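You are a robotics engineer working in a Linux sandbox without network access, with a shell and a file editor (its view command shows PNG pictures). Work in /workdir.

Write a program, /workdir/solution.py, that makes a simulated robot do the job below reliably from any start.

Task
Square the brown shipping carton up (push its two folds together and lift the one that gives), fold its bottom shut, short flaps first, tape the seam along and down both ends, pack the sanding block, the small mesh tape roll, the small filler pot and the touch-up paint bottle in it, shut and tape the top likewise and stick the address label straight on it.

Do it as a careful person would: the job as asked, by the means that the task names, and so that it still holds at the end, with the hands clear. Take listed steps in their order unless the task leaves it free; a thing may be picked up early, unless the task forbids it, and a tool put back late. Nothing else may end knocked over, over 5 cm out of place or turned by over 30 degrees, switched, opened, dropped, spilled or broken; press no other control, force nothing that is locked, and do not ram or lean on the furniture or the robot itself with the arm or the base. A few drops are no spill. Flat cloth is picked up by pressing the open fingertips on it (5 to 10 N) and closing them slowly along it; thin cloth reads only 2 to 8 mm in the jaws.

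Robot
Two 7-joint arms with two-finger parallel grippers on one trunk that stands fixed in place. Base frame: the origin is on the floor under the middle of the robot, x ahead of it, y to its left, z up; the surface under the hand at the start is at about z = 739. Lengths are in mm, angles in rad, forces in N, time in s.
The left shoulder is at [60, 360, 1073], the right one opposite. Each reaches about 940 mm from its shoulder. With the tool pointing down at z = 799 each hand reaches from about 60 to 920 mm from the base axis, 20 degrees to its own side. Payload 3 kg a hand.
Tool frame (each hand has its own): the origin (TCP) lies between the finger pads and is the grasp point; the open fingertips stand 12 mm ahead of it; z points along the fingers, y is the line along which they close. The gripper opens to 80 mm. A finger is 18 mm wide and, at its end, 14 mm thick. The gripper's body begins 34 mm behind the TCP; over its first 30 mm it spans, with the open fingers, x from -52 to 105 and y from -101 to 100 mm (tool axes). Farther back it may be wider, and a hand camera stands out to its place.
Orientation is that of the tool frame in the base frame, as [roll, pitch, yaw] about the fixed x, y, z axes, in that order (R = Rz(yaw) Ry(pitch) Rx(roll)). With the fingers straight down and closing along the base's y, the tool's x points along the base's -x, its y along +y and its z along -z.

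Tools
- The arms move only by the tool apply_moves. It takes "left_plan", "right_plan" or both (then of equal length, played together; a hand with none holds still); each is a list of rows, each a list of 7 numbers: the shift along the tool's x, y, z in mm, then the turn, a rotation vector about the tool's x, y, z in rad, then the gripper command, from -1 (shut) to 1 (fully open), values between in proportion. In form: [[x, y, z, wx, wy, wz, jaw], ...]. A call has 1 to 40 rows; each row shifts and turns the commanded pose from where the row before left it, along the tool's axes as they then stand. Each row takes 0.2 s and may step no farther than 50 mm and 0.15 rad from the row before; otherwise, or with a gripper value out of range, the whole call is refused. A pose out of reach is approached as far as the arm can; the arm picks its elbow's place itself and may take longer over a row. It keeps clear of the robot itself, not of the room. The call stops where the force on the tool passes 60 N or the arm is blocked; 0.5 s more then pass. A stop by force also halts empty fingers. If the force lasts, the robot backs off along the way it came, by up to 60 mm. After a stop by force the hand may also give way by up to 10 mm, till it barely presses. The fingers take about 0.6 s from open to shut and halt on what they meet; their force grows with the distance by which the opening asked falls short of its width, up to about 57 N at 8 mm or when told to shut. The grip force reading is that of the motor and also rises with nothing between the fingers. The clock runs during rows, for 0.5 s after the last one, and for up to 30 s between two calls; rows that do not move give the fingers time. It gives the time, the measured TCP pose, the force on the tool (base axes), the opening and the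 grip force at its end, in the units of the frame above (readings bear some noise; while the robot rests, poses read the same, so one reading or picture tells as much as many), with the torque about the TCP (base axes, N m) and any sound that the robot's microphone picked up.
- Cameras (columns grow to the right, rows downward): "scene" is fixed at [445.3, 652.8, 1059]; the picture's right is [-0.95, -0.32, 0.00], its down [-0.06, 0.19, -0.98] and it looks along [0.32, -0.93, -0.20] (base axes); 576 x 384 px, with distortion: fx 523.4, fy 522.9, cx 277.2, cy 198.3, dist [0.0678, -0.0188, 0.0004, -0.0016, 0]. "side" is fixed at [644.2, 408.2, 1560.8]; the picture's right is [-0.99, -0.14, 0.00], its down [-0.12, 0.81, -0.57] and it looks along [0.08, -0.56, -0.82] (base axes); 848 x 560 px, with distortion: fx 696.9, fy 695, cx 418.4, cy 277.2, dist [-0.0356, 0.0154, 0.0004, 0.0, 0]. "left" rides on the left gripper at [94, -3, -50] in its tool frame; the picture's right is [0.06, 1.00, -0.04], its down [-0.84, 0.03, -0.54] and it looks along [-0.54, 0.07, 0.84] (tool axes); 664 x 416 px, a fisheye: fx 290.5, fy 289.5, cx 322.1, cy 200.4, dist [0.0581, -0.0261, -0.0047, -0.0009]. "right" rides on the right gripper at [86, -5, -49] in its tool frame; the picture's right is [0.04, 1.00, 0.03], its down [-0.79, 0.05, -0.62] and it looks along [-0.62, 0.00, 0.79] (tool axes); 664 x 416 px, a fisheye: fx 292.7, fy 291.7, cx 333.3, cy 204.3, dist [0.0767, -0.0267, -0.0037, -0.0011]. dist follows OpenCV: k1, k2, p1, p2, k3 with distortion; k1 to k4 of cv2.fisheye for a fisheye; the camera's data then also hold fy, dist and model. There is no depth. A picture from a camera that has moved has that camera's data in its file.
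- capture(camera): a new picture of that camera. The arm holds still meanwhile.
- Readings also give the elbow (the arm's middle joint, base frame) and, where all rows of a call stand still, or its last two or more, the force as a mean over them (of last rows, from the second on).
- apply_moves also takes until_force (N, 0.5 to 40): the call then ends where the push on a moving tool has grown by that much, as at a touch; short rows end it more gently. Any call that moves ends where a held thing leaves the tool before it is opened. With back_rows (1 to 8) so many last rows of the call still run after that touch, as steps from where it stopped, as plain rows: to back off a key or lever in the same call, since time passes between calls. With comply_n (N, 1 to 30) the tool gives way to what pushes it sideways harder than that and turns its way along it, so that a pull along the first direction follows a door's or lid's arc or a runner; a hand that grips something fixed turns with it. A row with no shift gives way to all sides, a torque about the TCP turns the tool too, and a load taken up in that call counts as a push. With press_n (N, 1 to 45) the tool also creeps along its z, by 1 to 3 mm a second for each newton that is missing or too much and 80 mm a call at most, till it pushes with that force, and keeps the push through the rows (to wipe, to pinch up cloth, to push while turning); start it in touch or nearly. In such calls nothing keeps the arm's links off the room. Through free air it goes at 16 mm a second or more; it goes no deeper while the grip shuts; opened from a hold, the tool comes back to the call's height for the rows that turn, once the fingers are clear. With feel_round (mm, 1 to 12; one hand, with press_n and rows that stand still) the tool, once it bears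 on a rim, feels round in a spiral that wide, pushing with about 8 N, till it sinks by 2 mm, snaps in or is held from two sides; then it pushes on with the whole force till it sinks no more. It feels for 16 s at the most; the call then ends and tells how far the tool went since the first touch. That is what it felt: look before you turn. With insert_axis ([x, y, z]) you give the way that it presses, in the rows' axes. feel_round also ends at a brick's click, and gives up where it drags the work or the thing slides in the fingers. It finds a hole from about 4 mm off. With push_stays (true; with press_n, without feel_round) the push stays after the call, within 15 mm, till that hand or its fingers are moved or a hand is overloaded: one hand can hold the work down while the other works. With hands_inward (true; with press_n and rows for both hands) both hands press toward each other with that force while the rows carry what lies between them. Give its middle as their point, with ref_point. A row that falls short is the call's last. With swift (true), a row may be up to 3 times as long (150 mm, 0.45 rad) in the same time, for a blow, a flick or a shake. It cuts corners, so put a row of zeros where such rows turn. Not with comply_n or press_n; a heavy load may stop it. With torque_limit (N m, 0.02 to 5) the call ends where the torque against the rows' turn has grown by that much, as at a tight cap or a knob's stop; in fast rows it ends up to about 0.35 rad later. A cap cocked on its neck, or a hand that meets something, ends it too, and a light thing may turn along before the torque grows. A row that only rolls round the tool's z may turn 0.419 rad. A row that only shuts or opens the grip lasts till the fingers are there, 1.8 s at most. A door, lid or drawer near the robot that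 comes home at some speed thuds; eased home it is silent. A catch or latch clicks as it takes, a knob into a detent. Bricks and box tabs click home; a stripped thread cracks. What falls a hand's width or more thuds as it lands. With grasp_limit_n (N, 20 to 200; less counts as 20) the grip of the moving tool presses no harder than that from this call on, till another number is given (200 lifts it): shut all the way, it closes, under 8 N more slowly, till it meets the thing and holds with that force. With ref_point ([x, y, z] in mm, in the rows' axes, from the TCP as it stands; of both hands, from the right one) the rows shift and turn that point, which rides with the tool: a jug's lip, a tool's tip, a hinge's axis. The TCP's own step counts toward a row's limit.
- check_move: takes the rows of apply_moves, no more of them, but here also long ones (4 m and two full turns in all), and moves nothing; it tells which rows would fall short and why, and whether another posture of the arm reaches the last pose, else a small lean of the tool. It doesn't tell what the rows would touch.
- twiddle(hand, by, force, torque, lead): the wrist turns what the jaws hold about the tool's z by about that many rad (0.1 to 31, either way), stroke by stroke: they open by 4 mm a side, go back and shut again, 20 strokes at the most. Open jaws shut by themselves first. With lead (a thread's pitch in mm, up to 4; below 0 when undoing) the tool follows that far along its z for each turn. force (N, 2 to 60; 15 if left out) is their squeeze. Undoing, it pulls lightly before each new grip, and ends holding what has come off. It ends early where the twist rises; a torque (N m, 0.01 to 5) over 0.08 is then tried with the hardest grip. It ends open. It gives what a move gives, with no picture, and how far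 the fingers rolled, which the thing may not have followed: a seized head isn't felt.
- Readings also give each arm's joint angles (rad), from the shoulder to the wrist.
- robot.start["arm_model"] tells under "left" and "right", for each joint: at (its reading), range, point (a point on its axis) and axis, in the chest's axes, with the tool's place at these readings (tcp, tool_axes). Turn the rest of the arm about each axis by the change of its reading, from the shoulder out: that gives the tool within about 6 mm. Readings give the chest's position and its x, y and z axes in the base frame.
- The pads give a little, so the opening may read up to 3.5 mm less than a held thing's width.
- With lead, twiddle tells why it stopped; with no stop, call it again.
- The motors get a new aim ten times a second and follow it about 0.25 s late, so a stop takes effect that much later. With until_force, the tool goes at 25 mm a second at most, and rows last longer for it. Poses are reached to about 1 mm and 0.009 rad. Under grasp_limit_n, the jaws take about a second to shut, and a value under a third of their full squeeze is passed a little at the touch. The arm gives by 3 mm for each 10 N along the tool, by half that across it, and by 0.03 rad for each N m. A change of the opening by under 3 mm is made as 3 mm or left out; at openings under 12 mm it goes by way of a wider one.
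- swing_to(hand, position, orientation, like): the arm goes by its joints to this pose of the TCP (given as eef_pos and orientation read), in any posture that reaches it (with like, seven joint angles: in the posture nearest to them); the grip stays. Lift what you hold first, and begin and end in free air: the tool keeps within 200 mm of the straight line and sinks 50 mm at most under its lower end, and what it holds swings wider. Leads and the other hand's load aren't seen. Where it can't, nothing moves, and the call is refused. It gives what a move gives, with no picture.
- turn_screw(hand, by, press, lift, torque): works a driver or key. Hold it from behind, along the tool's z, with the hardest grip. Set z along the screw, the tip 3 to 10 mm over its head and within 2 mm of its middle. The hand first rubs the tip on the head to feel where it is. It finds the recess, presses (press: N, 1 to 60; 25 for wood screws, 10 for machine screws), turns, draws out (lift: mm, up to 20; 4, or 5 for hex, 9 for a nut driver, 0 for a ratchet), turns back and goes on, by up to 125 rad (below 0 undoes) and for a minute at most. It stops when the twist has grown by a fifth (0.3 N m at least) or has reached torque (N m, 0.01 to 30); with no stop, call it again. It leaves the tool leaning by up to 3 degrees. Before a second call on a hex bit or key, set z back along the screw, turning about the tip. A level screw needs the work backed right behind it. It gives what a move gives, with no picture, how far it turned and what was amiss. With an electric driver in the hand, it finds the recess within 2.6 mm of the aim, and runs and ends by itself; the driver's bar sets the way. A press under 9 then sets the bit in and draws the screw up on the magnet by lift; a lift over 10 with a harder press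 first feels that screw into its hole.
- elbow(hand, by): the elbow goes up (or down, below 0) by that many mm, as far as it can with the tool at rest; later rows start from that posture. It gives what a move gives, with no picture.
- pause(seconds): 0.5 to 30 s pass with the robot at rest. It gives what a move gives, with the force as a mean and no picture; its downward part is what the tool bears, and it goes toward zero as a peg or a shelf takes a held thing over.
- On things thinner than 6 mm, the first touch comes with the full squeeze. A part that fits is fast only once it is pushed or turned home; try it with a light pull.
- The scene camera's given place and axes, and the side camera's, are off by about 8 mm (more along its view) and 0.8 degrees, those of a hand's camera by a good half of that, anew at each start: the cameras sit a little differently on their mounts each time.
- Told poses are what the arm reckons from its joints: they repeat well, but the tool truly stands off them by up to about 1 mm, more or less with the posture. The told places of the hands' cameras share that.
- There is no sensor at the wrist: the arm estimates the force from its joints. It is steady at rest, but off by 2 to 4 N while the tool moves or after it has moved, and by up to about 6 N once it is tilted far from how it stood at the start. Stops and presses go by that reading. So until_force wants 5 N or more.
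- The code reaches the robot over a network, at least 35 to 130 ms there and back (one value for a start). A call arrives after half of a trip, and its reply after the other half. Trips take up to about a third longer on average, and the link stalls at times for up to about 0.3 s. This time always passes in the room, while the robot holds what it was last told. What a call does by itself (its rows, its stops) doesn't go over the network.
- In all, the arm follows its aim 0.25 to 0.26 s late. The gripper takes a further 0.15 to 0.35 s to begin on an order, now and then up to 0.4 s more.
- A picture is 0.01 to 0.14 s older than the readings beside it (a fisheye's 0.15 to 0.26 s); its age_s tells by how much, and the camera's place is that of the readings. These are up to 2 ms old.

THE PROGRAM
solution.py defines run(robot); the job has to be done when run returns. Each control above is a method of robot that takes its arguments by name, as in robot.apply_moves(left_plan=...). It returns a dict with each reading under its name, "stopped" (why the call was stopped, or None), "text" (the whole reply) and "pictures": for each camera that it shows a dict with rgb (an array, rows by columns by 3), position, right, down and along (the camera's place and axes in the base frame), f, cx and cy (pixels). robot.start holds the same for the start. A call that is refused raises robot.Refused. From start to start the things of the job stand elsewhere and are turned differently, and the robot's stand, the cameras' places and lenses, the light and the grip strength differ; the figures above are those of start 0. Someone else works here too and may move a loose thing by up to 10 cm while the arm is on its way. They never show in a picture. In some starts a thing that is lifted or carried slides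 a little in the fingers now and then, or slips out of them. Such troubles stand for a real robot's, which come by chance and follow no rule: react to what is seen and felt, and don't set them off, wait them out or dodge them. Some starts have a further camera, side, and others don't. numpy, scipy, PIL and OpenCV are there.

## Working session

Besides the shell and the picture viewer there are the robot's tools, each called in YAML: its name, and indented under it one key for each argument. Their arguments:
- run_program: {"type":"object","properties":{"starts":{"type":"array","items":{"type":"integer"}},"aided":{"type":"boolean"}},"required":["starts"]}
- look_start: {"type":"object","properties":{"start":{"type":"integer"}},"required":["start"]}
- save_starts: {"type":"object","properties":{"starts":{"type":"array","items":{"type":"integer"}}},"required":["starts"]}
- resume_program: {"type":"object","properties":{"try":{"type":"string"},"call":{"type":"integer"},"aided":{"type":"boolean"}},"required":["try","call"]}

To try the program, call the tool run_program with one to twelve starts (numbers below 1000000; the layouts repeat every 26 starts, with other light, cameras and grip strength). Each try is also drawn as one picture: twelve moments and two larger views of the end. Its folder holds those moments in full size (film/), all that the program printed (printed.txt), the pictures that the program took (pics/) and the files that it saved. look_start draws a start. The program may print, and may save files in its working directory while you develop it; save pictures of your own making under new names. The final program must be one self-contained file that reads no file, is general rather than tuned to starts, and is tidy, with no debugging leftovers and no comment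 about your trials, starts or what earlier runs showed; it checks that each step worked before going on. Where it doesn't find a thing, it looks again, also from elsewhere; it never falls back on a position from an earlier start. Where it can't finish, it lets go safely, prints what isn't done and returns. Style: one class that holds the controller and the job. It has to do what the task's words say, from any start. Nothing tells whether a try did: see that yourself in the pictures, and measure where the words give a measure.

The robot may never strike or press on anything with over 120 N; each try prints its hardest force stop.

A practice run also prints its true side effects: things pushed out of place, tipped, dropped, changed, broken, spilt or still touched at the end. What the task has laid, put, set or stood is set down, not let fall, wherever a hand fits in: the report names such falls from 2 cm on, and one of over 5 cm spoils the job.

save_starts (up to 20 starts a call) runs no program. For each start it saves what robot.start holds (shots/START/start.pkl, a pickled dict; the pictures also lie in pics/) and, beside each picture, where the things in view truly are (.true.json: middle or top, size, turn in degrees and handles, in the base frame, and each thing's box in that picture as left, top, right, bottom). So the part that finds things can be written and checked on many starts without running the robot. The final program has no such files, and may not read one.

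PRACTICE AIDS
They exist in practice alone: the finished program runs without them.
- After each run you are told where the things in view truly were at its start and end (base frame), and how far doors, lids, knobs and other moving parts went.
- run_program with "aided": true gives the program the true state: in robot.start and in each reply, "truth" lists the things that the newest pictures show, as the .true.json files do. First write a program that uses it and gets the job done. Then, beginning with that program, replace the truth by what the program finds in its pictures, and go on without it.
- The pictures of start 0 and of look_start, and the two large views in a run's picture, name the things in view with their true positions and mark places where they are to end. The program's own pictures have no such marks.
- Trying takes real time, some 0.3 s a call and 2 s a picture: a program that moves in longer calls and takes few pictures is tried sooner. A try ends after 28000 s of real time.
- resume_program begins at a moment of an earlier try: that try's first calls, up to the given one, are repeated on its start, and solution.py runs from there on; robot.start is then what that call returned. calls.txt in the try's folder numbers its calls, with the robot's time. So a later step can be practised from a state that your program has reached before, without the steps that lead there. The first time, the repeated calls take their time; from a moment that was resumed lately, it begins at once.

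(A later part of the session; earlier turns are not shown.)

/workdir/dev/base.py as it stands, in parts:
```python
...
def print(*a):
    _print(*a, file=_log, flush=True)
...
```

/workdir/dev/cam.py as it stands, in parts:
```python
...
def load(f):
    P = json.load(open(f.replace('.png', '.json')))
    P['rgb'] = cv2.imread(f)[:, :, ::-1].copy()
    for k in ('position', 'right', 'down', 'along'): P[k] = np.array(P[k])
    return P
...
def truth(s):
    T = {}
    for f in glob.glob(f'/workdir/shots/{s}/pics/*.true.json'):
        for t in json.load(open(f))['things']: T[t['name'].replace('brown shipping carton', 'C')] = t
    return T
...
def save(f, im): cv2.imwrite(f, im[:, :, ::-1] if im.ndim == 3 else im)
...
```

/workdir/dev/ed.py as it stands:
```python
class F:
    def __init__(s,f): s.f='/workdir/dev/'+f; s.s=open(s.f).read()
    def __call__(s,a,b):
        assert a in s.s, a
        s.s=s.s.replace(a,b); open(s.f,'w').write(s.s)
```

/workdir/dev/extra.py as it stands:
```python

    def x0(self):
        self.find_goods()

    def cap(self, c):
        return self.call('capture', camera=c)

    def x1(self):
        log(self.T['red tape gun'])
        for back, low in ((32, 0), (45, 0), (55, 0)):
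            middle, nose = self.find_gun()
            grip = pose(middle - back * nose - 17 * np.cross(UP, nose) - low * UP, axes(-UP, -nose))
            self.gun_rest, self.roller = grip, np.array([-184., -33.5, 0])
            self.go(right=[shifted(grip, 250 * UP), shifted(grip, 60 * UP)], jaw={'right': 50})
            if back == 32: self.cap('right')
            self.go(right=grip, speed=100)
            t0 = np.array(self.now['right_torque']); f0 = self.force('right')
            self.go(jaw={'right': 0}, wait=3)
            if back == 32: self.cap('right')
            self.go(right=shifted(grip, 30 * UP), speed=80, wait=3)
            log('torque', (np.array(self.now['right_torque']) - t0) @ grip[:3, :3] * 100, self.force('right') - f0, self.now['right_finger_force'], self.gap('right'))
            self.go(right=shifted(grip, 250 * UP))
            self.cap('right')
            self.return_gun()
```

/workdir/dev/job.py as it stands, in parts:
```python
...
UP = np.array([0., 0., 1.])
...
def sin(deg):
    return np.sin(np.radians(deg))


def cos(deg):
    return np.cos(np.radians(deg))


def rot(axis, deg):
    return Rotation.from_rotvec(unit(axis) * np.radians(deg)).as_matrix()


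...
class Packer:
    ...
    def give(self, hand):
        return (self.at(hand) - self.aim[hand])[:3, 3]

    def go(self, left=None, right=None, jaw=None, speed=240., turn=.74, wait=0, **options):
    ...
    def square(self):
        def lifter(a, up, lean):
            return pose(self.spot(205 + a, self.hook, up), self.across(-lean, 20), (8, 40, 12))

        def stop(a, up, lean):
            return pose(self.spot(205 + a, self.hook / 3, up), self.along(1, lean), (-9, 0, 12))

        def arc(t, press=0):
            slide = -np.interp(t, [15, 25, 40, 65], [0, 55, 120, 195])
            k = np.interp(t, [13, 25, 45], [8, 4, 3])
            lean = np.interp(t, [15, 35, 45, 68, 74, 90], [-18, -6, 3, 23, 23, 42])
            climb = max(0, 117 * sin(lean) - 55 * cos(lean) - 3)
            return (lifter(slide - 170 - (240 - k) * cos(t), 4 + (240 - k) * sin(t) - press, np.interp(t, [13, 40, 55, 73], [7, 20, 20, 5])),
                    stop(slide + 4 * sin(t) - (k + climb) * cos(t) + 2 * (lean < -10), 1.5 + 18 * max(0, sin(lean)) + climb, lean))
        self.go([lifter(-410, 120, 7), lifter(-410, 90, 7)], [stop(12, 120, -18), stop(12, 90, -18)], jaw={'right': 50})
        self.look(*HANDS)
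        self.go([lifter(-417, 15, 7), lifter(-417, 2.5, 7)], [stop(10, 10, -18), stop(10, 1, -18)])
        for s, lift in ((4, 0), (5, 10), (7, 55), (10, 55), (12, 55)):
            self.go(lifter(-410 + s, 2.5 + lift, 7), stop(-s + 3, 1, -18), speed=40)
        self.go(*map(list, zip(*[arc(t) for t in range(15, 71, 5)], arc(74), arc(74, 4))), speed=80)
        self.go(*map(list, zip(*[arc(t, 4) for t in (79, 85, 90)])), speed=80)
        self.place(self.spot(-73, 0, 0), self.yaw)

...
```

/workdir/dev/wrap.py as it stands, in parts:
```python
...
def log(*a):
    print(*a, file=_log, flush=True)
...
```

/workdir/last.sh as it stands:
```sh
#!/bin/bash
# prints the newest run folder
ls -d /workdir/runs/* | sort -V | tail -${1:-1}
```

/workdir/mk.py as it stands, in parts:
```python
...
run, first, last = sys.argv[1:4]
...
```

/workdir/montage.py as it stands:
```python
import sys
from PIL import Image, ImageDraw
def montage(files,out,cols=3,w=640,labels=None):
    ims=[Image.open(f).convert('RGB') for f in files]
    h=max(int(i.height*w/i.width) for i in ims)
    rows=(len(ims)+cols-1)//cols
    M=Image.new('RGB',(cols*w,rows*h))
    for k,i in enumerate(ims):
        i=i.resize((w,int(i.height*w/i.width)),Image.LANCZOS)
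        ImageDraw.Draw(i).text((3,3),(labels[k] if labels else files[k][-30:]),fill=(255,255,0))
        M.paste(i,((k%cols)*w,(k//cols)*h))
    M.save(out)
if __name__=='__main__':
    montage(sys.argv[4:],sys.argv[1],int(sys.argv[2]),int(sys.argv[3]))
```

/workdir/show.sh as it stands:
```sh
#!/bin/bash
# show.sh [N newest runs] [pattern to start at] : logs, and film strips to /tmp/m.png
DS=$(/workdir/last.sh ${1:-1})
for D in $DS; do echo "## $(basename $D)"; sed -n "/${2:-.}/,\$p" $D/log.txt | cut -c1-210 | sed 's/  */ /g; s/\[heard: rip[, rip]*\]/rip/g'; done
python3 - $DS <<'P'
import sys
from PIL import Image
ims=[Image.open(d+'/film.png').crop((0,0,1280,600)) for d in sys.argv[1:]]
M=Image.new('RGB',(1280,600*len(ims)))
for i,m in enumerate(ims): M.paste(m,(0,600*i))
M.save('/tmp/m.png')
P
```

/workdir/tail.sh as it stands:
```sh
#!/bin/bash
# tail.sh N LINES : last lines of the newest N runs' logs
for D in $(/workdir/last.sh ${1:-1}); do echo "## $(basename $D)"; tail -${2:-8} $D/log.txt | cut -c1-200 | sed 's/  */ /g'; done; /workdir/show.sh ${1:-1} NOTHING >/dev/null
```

```bash
cd /workdir; for s in 27 33 29; do echo "## $s"; sed -n '/== make_room/,$p' runs/058_start$s/log.txt | cut -c1-260 | sed 's/  */ /g'; done; sed -n '/== square/,/== steer/p;/== pack/,/== short_top/p;/== label/,$p' runs/058_start38/log.txt | grep -v pick: | cut -c1-140 | sed 's/  */ /g'; python3 montage.py /tmp/m.png 4 400 $(ls runs/058_start27/film/*.png | tail -4) $(ls runs/058_start29/film/*.png | tail -4)
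```

```text
## 27
== make_room t=16
== square t=16
17 square:214 L 0,-1,-1 R 0,0,2 | c=0,0,6 y0 tilt0 th2 
21 square:216 L -3,1,1 R 0,1,2 | c=0,0,6 y0 tilt0 th2 
22 square:218 L -10,-1,-1 R 9,1,1 | c=-1,1,6 y0 tilt0 th2 
23 square:218 L -11,0,-2 R 10,1,0 | c=-1,1,10 y0 tilt1 th2 
24 square:218 L -12,0,0 R 11,2,-1 | c=-1,1,33 y0 tilt8 th2 
25 square:218 L -16,0,0 R 13,2,-1 | c=-1,1,34 y0 tilt13 th15 
26 square:218 L -18,-1,1 R 17,2,0 | c=-2,1,34 y0 tilt14 th15 
27 square:219 L -5,-1,7 R 2,0,-5 | c=-108,0,122 y0 tilt73 th76 
28 square:220 L -4,-2,26 R 0,0,-18 | c=-71,1,144 y7 th105 MISS left 2,0,21 0.05 q [ 0.6 0.6 0.1 1.6 -0.2 0.7 0.7]
 left joints allow a turn about the tool's z of: [4.712, -1.92] right joints allow a turn about the tool's z of: [4.538, -2.618] 
TROUBLE strict
## 33
== make_room t=14
== square t=14
17 square:214 L 0,-1,-2 R -3,2,0 | c=0,0,6 y0 tilt0 th2 
21 square:216 L 2,1,1 R -2,1,0 | c=0,0,6 y0 tilt0 th2 
22 square:218 L -6,-1,1 R 3,2,-1 | c=0,0,6 y0 tilt0 th2 
23 square:218 L -7,-1,-1 R 5,2,-2 | c=0,0,10 y0 tilt1 th2 
24 square:218 L -9,-1,-1 R 6,2,-1 | c=0,-1,33 y0 tilt8 th2 
25 square:218 L -15,-2,0 R 11,2,-1 | c=0,0,33 y-1 tilt8 th2 
26 square:218 L -16,-2,1 R 12,2,-1 | c=0,0,33 y-1 tilt13 th15 
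27 square:219 L -4,0,9 R 2,1,-4 | c=-107,-1,122 y0 tilt73 th76 
28 square:220 L 0,-2,28 R 0,2,-17 | c=-71,0,144 y-38 th105 MISS left 3,0,20 0.05 q [ 0.5 0.5 0.1 1.7 -0.3 0.6 0.9]
 left joints allow a turn about the tool's z of: [4.887, -1.745] right joints allow a turn about the tool's z of: [4.189, -2.269] 
TROUBLE strict
## 29
== make_room t=14
== square t=14
17 square:214 L 2,-2,-2 R 0,-2,0 | c=0,0,6 y0 tilt0 th2 
21 square:216 L -1,1,0 R 0,-2,0 | c=0,0,6 y0 tilt0 th2 
22 square:218 L -8,1,-1 R 9,-2,2 | c=0,0,6 y0 tilt0 th2 
23 square:218 L -9,1,-2 R 10,-4,3 | c=0,1,12 y0 tilt1 th2 
24 square:218 L -8,2,-1 R 13,-4,3 | c=1,0,34 y0 tilt8 th2 
25 square:218 L -12,2,0 R 18,-4,5 | c=1,0,34 y0 tilt8 th2 
26 square:218 L -14,3,0 R 22,-6,7 | c=1,1,34 y0 tilt11 th8 
27 square:219 L 0,0,1 R 5,0,1 | c=-118,1,112 y1 tilt59 th62 MISS left -42,-1,-9 0.18 q [-0. 0.6 0.4 1.5 0.1 0.6 -0.1] MISS right 14,1,-2 0.12 q [-0.1 0.9 0.4 1.8 -0.2 0.4 -0.9]
 left joints allow a turn about the tool's z of: [4.014, -2.443] right joints allow a turn about the tool's z of: [3.665, -3.142] stops so far: 1, the hardest at 60 N stopped in row 18 (right hand): the force on the tool passed its limit at 60 N (the read
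TROUBLE strict
== square t=17
17 square:214 L 1,1,1 R 0,0,-1 | c=0,0,6 y0 tilt0 th2 
21 square:216 L 0,-1,2 R 0,0,-1 | c=0,0,6 y0 tilt0 th2 
22 square:218 L -7,1,0 R 7,1,0 | c=0,1,6 y0 tilt0 th2 
23 square:218 L -8,0,0 R 9,1,-1 | c=0,1,10 y0 tilt1 th2 
24 square:218 L -9,-1,1 R 10,0,-1 | c=0,1,33 y0 tilt8 th2 
25 square:218 L -13,0,1 R 16,0,1 | c=0,1,34 y0 tilt10 th8 
26 square:218 L -15,1,2 R 17,-1,1 | c=0,2,34 y0 tilt13 th15 
27 square:219 L -5,-3,10 R 3,0,-5 | c=-106,1,122 y0 tilt73 th76 
28 square:220 L -1,-2,18 R -1,1,1 | c=-76,2,124 y0 tilt89 th89 
== brace t=37
29 brace:230 L -1,0,16 R 1,0,-1 | c=-4,2,124 y1 tilt89 th89 
30 brace:231 L -2,1,16 R 0,-3,20 | c=-4,2,124 y1 tilt89 th89 
31 brace:233 L -1,-1,0 R 0,-1,20 | c=-4,2,124 y0 tilt89 th89 
32 brace:234 L -2,-5,2 R 1,-1,19 | c=-4,2,124 y-2 th90 b:95,0,0,0 
33 brace:235 L 0,0,0 R -1,-2,19 | c=-4,2,124 y0 tilt89 th89 b:47,0,0,0 
34 brace:236 L 0,-1,1 R 0,1,0 | c=-15,2,122 y0 tilt84 th84 b:47,0,-3,0 
== steer t=57
== pack t=240
132 ready:288 L 0,1,1 R -1,0,0 | c=-2,-1,52 y-2 th88 
146 pack:497 L 0,-1,0 R 0,0,0 | c=0,0,52 y0 th88 roll 23,2,250 t12 
149 pack:499 L 1,0,1 R 0,0,0 | c=0,0,52 y0 th88 roll 36,-39,64 t20 
150 pack:500 L 0,-1,5 R 0,0,0 | c=0,0,52 y0 th88 roll 36,-38,34 t20 
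151 pack:501 L 0,-1,1 R 0,0,0 | c=0,0,52 y0 th88 roll 35,-41,30 t6 
152 pack:502 L 1,0,1 R 0,1,0 | c=0,0,52 y0 th88 roll 35,-43,30 t0 
163 pack:497 L 0,0,-1 R 0,0,-1 | c=0,0,52 y0 th88 bottle 25,1,248 t6 
166 pack:499 L 0,0,0 R 0,0,-1 | c=0,0,52 y0 th88 bottle 33,24,60 t7 
167 pack:500 L 0,0,1 R 0,0,-1 | c=0,0,52 y0 th88 bottle 34,25,36 t7 roll 35,-50,30 t0 1 (left hand): the force on the tool changed by as mu
168 pack:501 L -1,1,2 R 0,0,0 | c=0,0,52 y0 th88 roll 35,-61,30 t0 
169 pack:502 L 0,1,0 R 0,0,-1 | c=0,0,52 y0 th88 
180 pack:497 L 1,0,0 R 1,1,0 | c=0,0,52 y0 th88 pot -28,0,252 t6 
183 pack:499 L 0,-1,0 R 0,0,0 | c=0,0,52 y0 th88 pot -38,-3,52 t1 
184 pack:500 L 0,1,-1 R -1,0,0 | c=0,0,52 y0 th88 pot -37,-3,28 t0 1 (left hand): the force on the tool changed by as much as w 
185 pack:501 L 0,1,0 R -1,0,-1 | c=0,0,52 y0 th88 
186 pack:502 L 0,1,0 R 0,1,0 | c=0,0,52 y0 th88 
197 pack:497 L 0,0,1 R 1,0,0 | c=0,0,52 y0 th88 block -28,0,264 t6 
200 pack:499 L 1,-1,1 R 1,1,1 | c=0,0,52 y0 th88 block -34,-4,90 t0 
201 pack:500 L 0,0,2 R 1,1,1 | c=0,0,52 y0 th88 block -35,-3,64 t0 1 (left hand): the force on the tool changed by as much as w 
202 pack:501 L 1,0,1 R 2,1,1 | c=0,0,52 y0 th88 
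203 pack:502 L 1,0,1 R 1,1,0 | c=0,0,52 y0 th88 
204 pack:503 L 0,0,0 R 1,1,0 | c=0,0,52 y0 th88 
== short_top t=376
== label t=483
261 ready:288 L 0,-1,1 R 1,1,-1 | c=2,2,52 y1 th88 
262 swing L 0,-1,1 R 0,0,0 | c=2,2,52 y1 th88 
266 label:520 L 1,0,1 R 0,0,0 | c=0,0,52 y0 th88 
269 label:527 L 0,0,1 R 0,1,-1 | c=0,0,52 y0 th88 
270 slide:196 L 1,-1,1 R 0,0,1 | c=0,0,52 y0 th88 
271 slide:197 L 0,0,1 R 1,0,-1 | c=-70,-34,52 y0 th88 pot -107,-37,28 t0 bottle -36,-9,36 t6 roll -36,-96,30 t0 block -105,-38,64 t0 
272 slide:198 L -1,-1,1 R -1,1,0 | c=-70,-34,52 y0 th88 
273 ready:288 L 0,-2,2 R 1,0,0 | c=0,1,52 y0 th88 
277 label:532 L -1,-1,1 R 0,0,-1 | c=0,0,52 y0 th88 
280 label:534 L 0,-1,2 R 0,-1,-1 | c=0,0,52 y0 th88 label 102,323,84 t0 y9 
281 label:535 L 0,-1,2 R 1,1,-1 | c=0,0,52 y0 th88 label 102,328,90 t4 y9 
282 label:536 L 0,0,2 R 0,1,-2 | c=0,0,52 y0 th88 label 108,285,194 t55 y9 
283 label:537 L -1,-1,0 R 1,1,-2 | c=0,0,52 y0 th88 label 42,19,204 t55 y0 
287 label:539 L -1,-1,2 R 1,1,0 | c=0,0,52 y0 th88 label 40,16,162 t59 y-1 
288 label:540 L -1,0,2 R 0,1,0 | c=0,0,52 y0 th88 label 40,2,124 t12 y-1 
289 label:541 L -2,-5,16 R 0,3,-1 | c=0,0,52 y0 th88 
290 label:542 L -2,-5,16 R 0,1,-1 | c=0,0,52 y0 th88 label 40,-1,122 t24 y-1 
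291 label:543 L -2,-5,16 R 1,2,-1 | c=0,0,52 y0 th88 label 40,-5,106 t2 y-1 
292 label:544 L -2,-5,16 R -1,0,-2 | c=0,0,52 y0 th88 
293 label:545 L -1,0,1 R 0,1,-2 | c=0,0,52 y0 th88 
294 label:546 L -1,-1,2 R 0,1,-1 | c=0,0,52 y0 th88 
295 label:547 L -1,0,2 R 0,1,-2 | c=0,0,52 y0 th88 
296 label:548 L 0,-2,1 R -1,0,-2 | c=0,0,52 y0 th88 
```

View /tmp/m.png

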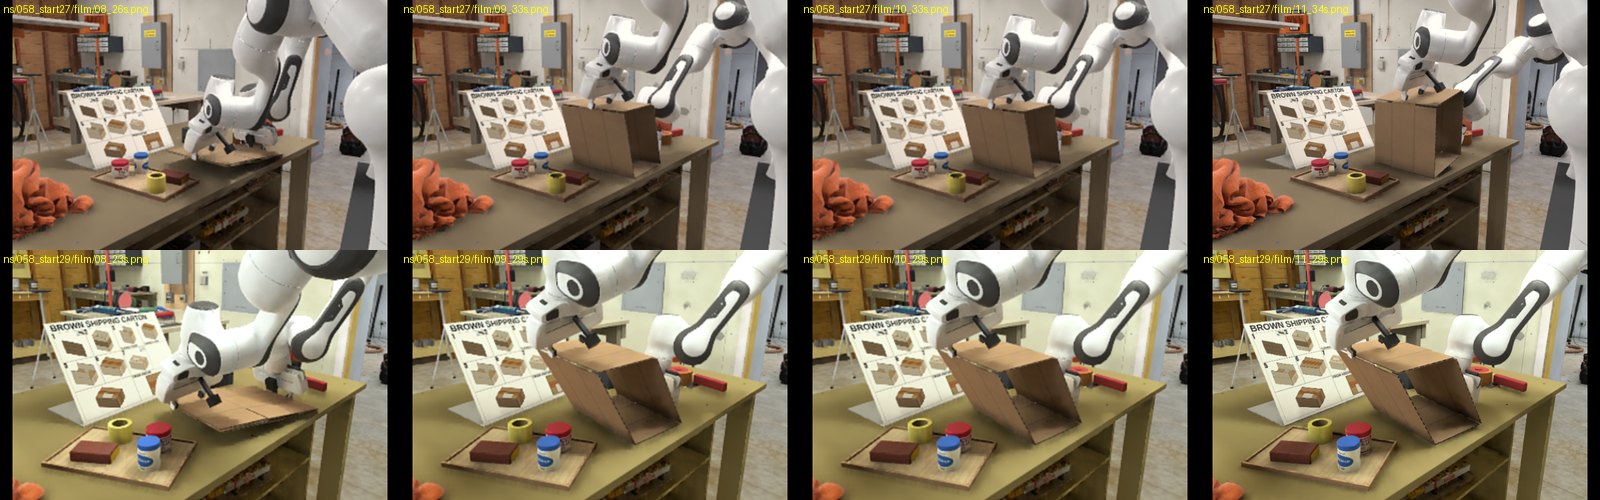

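```bash
cd /workdir && tail -3 runs/058_start29/calls.txt | cut -c1-400; python3 - <<'P'
from PIL import Image
import pickle,glob,numpy as np
a=Image.open('/workdir/runs/058_start29/film.png').crop((0,600,1280,1000))
M=Image.new('RGB',(1328,816)); M.paste(a,(0,0))
for i,f in enumerate(sorted(glob.glob('/workdir/runs/058_start29/look_*right.pkl'))[-2:]):
    p=pickle.load(open(f,'rb')); M.paste(Image.fromarray(p['rgb']),(664*i,400))
print({k:(t['centre'],t['size'],t['yaw']) for k,t in p['T'].items() if not k.startswith('C')})
M.save('/tmp/m.png')
P
```

```text
25 24.1 s apply_moves
26 24.8 s apply_moves
27 28.9 s apply_moves
{'sanding block': ([834.0, 336.0, 764.0], [54.0, 93.0, 25.0], 117.0), 'small mesh tape roll': ([851.0, 246.0, 773.0], [57.0, 57.0, 45.0], 169.0), 'small filler pot': ([743.0, 225.0, 779.0], [60.0, 60.0, 56.0], -99.0), 'touch-up paint bottle': ([709.0, 293.0, 782.0], [49.0, 49.0, 62.0], 180.0), 'address label': ([893.0, -265.0, 821.0], [76.0, 114.0, 0.0], -109.0), 'red tape gun': ([686.0, -433.0, 774.0], [307.0, 125.0, 58.0], -17.0), 'touch-up goods board': ([795.0, 286.0, 751.0], [190.0, 295.0, 11.0], 109.0)}
```

View /tmp/m.png

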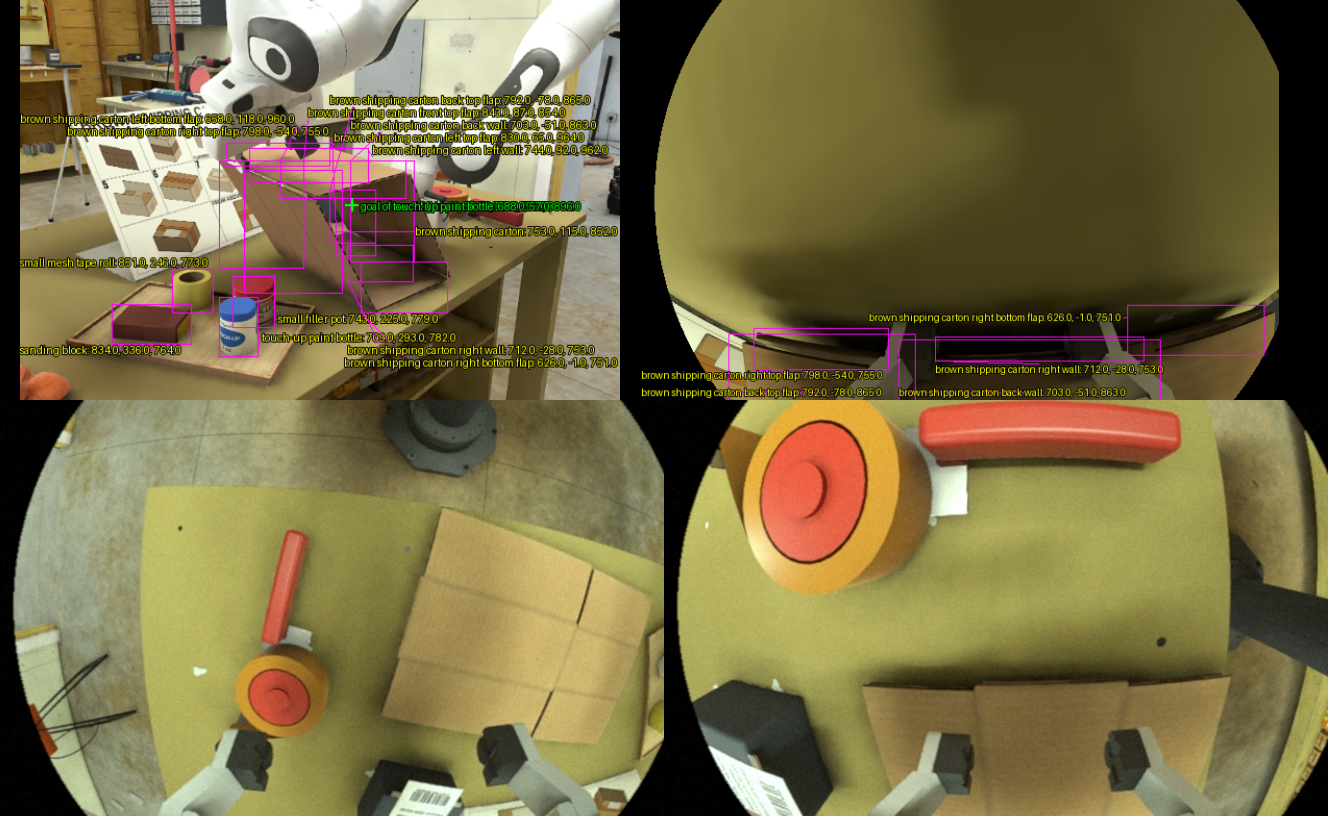

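```bash
cd /workdir && cp dev/job.py /tmp/job_keep.py && cd dev && python3 - <<'P'
from ed import F
rep=F('job.py')
rep("        self.go(*map(list, zip(*[arc(t) for t in range(15, 71, 5)], arc(74), arc(74, 4))), speed=80)\n","        for t in range(15, 71, 5): self.go(*arc(t), speed=80); log(self.give('right') @ self.F().T, self.now['right_torque'], self.now['right_joint angles'], self.now['text'][-300:] if self.now['stopped'] else '')\n")
P
cd .. && ./mk.py 58:29 square square; cp /tmp/job_keep.py dev/job.py
```

```text
resume 058_start29 call 16
```

resume_program:
  try: "058_start29"
  call: 16
  aided: true

```text
start 29: the program ran to its end; ended at 38 s after 23 calls; force stops 0; side effects: owner carton back is still touched; owner carton left is still touched; picture: runs/059_start29/film.png
truly, at the start (base frame, mm): brown shipping carton middle [718.0, 0.0, 747.0], turned -106.0 degrees; sanding block middle [834.0, 336.0, 764.0], turned 117.0 degrees; brown shipping carton inside top [675.0, 12.0, 834.0], turned -106.0 degrees; small mesh tape roll middle [851.0, 246.0, 773.0], turned 169.0 degrees; small filler pot middle [743.0, 225.0, 779.0], turned -99.0 degrees; touch-up paint bottle middle [709.0, 293.0, 782.0], turned 180.0 degrees; address label middle [893.0, -265.0, 821.0], turned -109.0 degrees; brown shipping carton back wall middle [671.0, -163.0, 757.0], turned to 178.0 degrees (shut 90.0, open 0.0); brown shipping carton back top flap middle [761.0, -189.0, 757.0], turned to 0.0 degrees (shut 90.0, open 0.0); brown shipping carton back bottom flap middle [581.0, -137.0, 757.0], turned to 0.0 degrees (shut 90.0, open 0.0); brown shipping carton right bottom flap middle [575.0, -172.0, 750.0], turned to -0.0 degrees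 (shut 90.0, open 0.0); brown shipping carton front top flap middle [808.0, -26.0, 747.0], turned to 0.0 degrees (shut 90.0, open 0.0); brown shipping carton left wall middle [728.0, 34.0, 754.0], turned to 2.0 degrees (shut 90.0, open 0.0); brown shipping carton front bottom flap middle [628.0, 26.0, 747.0], turned to 0.0 degrees (shut 90.0, open 0.0); brown shipping carton left top flap middle [814.0, 9.0, 754.0], turned to 0.0 degrees (shut 90.0, open 0.0); brown shipping carton left bottom flap middle [641.0, 59.0, 754.0], turned to 0.0 degrees (shut 90.0, open 0.0)
truly, at the end (base frame, mm): brown shipping carton middle [740.0, 75.0, 869.0], turned -106.0 degrees; sanding block middle [834.0, 336.0, 764.0], turned 117.0 degrees; brown shipping carton inside top [673.0, 3.0, 871.0], turned -106.0 degrees; small mesh tape roll middle [851.0, 246.0, 773.0], turned 169.0 degrees; small filler pot middle [743.0, 225.0, 779.0], turned -99.0 degrees; touch-up paint bottle middle [709.0, 293.0, 782.0], turned 180.0 degrees; address label middle [893.0, -265.0, 821.0], turned -109.0 degrees; brown shipping carton left wall middle [717.0, -7.0, 991.0], turned to 88.8 degrees (shut 90.0, open 0.0); brown shipping carton left top flap middle [803.0, -31.0, 991.0], turned to 0.1 degrees (shut 90.0, open 0.0); brown shipping carton back wall middle [693.0, -93.0, 869.0], turned to 91.2 degrees (shut 90.0, open 0.0); brown shipping carton back top flap middle [783.0, -118.0, 869.0], turned to -0.0 degrees (shut 90.0, open 0.0); brown shipping carton right wall middle [715.0, -12.0, 747.0], turned to 88.8 degrees (shut 90.0, open 0.0); brown shipping carton back bottom flap middle [602.0, -67.0, 869.0], turned to 0.0 degrees (shut 90.0, open 0.0); brown shipping carton left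 bottom flap middle [630.0, 18.0, 991.0], turned to 0.1 degrees (shut 90.0, open 0.0); brown shipping carton right top flap middle [802.0, -36.0, 747.0], turned to 0.3 degrees (shut 90.0, open 0.0); brown shipping carton right bottom flap middle [629.0, 13.0, 747.0], turned to 0.4 degrees (shut 90.0, open 0.0)
truly, parts that move: brown shipping carton back wall turns from 90 (shut) to 0 (open) degrees: 178 at the start, 91.2 to 178 on the way, 91.2 at the end; brown shipping carton back top flap turns from 90 (shut) to 0 (open) degrees: 0 at the start, 0 to 0 on the way, -0 at the end; brown shipping carton back bottom flap turns from 90 (shut) to 0 (open) degrees: 0 at the start, 0 to 0 on the way, 0 at the end; brown shipping carton right bottom flap turns from 90 (shut) to 0 (open) degrees: -0 at the start, -0 to 0.5 on the way, 0.4 at the end; brown shipping carton front top flap turns from 90 (shut) to 0 (open) degrees: 0 at the start, 0 to 0 on the way, 0 at the end; brown shipping carton left wall turns from 90 (shut) to 0 (open) degrees: 2 at the start, 2 to 88.8 on the way, 88.8 at the end; brown shipping carton front bottom flap turns from 90 (shut) to 0 (open) degrees: 0 at the start, 0 to 0 on the way, 0 at the end; brown shipping carton left top flap turns from 90 (shut) to 0 (open) degrees: 0 at the start, 0 to 0.1 on the way, 0.1 at the end
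```

```bash
cd /workdir && ./tail.sh 1 32
```

```text
## 059_start29
17 square:214 L 2,-1,-3 R 1,-1,0 | c=0,0,6 y0 tilt0 th2 
21 square:216 L 0,1,1 R 1,-1,-1 | c=0,0,6 y0 tilt0 th2 
22 square:218 L -8,2,-1 R 9,-1,2 | c=0,0,6 y0 tilt0 th2 
23 square:218 L -9,1,-3 R 11,-3,3 | c=0,0,12 y0 tilt1 th2 
24 square:218 L -8,1,-2 R 13,-3,2 | c=1,0,34 y0 tilt8 th2 
25 square:218 L -13,3,-1 R 19,-4,5 | c=1,0,34 y0 tilt8 th2 
26 square:218 L -17,3,0 R 23,-6,6 | c=1,0,34 y0 tilt8 th2 
27 square:219 L -13,0,1 R 14,-2,1 | c=3,0,38 y0 tilt15 th17 
[ 7.1 0.6 -1.1] [-0.19, -0.07, 0.17] [0.099, 0.707, 0.075, 1.881, -0.497, 0.763, -0.728] 
28 square:219 L -6,0,0 R 14,-3,4 | c=-20,0,48 y0 tilt20 th22 
[ 6.4 0.5 -1.2] [-0.21, -0.34, -0.06] [0.099, 0.723, 0.105, 1.855, -0.464, 0.749, -0.731] 
29 square:219 L -5,2,0 R 8,-1,2 | c=-43,-1,58 y0 tilt25 th27 
[ 4. 0.2 -1. ] [-0.12, -0.18, 0.11] [0.096, 0.742, 0.14, 1.826, -0.429, 0.733, -0.738] 
30 square:219 L -6,0,0 R 10,-2,1 | c=-60,0,67 y0 tilt30 th32 
[ 5.1 0.6 -1.1] [0.01, -0.12, -0.09] [0.089, 0.759, 0.169, 1.803, -0.401, 0.707, -0.749] 
31 square:219 L -2,2,1 R 6,-1,0 | c=-76,0,76 y0 tilt35 th37 
[ 3.8 0.2 -1. ] [0.13, -0.05, -0.14] [0.084, 0.778, 0.197, 1.78, -0.375, 0.686, -0.756] 
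32 square:219 L -3,3,0 R 8,-1,1 | c=-91,0,84 y0 tilt40 th42 
[ 2.6 0.6 -1.2] [-0.09, -0.04, 0.15] [0.061, 0.798, 0.239, 1.768, -0.339, 0.634, -0.778] 
33 square:219 L -2,1,0 R 5,-1,1 | c=-99,0,92 y0 tilt45 th47 
[ 2. 0.3 -1.2] [-0.17, 0.12, -0.01] [0.023, 0.812, 0.284, 1.775, -0.304, 0.572, -0.815] 
34 square:219 L -2,2,0 R 3,1,-2 | c=-106,0,100 y0 tilt50 th53 
[ 1.3 0.5 -0.6] [-0.1, 0.08, -0.16] [-0.014, 0.829, 0.333, 1.773, -0.269, 0.524, -0.853] 
35 square:219 L -1,2,1 R 5,0,2 | c=-112,0,106 y0 tilt55 th58 
[ 0.9 0.1 -1.1] [-0.08, 0.1, -0.11] [-0.052, 0.853, 0.384, 1.775, -0.234, 0.468, -0.888] 
36 square:219 L -2,1,1 R 3,0,-1 | c=-119,0,112 y0 tilt59 th63 
[-0.7 -0.4 -0.6] [-0.02, -0.01, -0.11] [-0.091, 0.883, 0.438, 1.768, -0.204, 0.421, -0.927] 
37 square:219 L -1,1,2 R 1,2,-2 | c=-122,0,118 y0 tilt64 th69 
[ 0.4 1.1 -0.6] [-0.02, 0.29, 0.01] [-0.134, 0.92, 0.497, 1.759, -0.182, 0.375, -0.976] 
38 square:219 L -2,0,2 R 2,2,-1 | c=-113,0,122 y0 tilt69 th74 
[ 0.3 0.5 -1.5] [-0.01, 0.28, 0.02] [-0.175, 0.934, 0.532, 1.778, -0.169, 0.337, -1.005] 
39 square:220 L -3,2,17 R 3,3,1 | c=-76,1,124 y0 tilt89 th89 
```

```bash
cd /workdir/dev && python3 - <<'P'
from ed import F
rep=F('job.py')
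rep("""[15, 35, 45, 68, 74, 90], [-18, -6, 3, 23, 23, 42])
            climb = max(0, 117 * sin(lean) - 55 * cos(lean) - 3)
""","""[15, 35, 45, 68, 83, 90], [-18, -6, 3, 22, 22, 34])
            climb = max(0, 117 * sin(lean) - 55 * cos(lean) - 3)
            heel = max(0, 43 * cos(lean) - 52 * sin(lean) - (43 * sin(lean) + 52 * cos(lean)) * cos(t) / sin(t))
""")
rep("- (k + climb) * cos(t) + 2 * (lean < -10), 1.5 + 18 * max(0, sin(lean)) + climb, lean))","- (k + climb) * cos(t) + heel + 2 * (lean < -10), 4.5 + 18 * max(0, sin(lean)) + climb, lean))")
rep("stop(10, 1, -18)","stop(10, 2.5, -18)")
rep("stop(-s + 3, 1, -18)","stop(-s + 3, 2.5, -18)")
rep("for t in (79, 85, 90)","for t in (79, 83, 86, 90)")
P
cd ..; OMP_NUM_THREADS=1 python3 dev/dry.py survey brace | cut -c1-200; python3 - <<'P'
import sys; sys.path.insert(0,'/workdir/dev')
import cam; from job import *
for s in range(13):
    T=cam.truth(s); C=T['C']; B=T.get('touch-up goods board')
    if not B: continue
    v=np.array([cos(C['yaw']+90),sin(C['yaw']+90),0]); u=np.cross(v,UP); c=np.array(C['centre'])+85*u
    out=[]
    for h in (-40,0,40):
        p=(c-205*u+h*v-B['centre'])@rot(UP,B['yaw']); out.append(int(np.linalg.norm(np.maximum(abs(p[:2])-np.array(B['size'][:2])/2,0))))
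    print(s,out,B['size'],end='; ')
P
```

```text
 0 (623.0, -147.0, -15.0) slide 10,-20 8; brace:231 palm-fing 8; brace:232 palm-fing 14
 1 (607.0, -176.0, -15.0) slide -15,0 8; brace:231 palm-fing 8; brace:232 palm-fing 14
 2 (644.0, -122.0, -15.0) square:221 rwrist-BOX -1; brace:231 rwrist-BOX 8,palm-fing 8; brace:232 palm-fing 14
 3 (648.0, -118.0, 35.0) brace:231 palm-fing 13
 4 (641.0, -125.0, -15.0) brace:231 palm-fing 8; brace:232 palm-fing 14
 5 (644.0, -123.0, 0.0) brace:231 palm-fing 13
 6 (641.0, -127.0, 40.0) brace:231 palm-fing 11
 7 (665.0, -96.0, -15.0) square:221 rwrist-BOX 9; brace:231 palm-fing 8; brace:232 palm-fing 14
 8 (646.0, -121.0, -35.0) slide 15,-40 8; brace:231 palm-fing 9
 9 (649.0, -117.0, -15.0) slide 5,-10 8; brace:231 palm-fing 8; brace:232 palm-fing 14
10 (646.0, -119.0, -15.0) brace:231 palm-fing 8; brace:232 palm-fing 14
11 (638.0, -139.0, -35.0) slide 35,-15 8; square:221 rq6 -13; brace:231 rq6 -14,palm-fing 9
12 (649.0, -104.0, -15.0) brace:231 palm-fing 8; brace:232 palm-fing 14
0 [27, 38, 49] [190.0, 277.0, 12.0]; 1 [53, 58, 63] [181.0, 305.0, 13.0]; 5 [23, 37, 51] [202.0, 313.0, 11.0]; 8 [119, 127, 134] [198.0, 284.0, 12.0]; 9 [65, 70, 75] [177.0, 304.0, 11.0]; 11 [23, 29, 45] [180.0, 283.0, 11.0]; 
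```

```bash
cd /workdir/dev && python3 - <<'P'
from ed import F
rep=F('job.py')
rep("[15, 35, 45, 68, 83, 90], [-18, -6, 3, 22, 22, 34]","[15, 35, 45, 68, 82, 90], [-18, -6, 3, 22, 24, 37]")
rep("for t in (79, 83, 86, 90)","for t in (78, 82, 86, 90)")
P
cd ..
./mk.py - survey label
```

```text
(no output)
```

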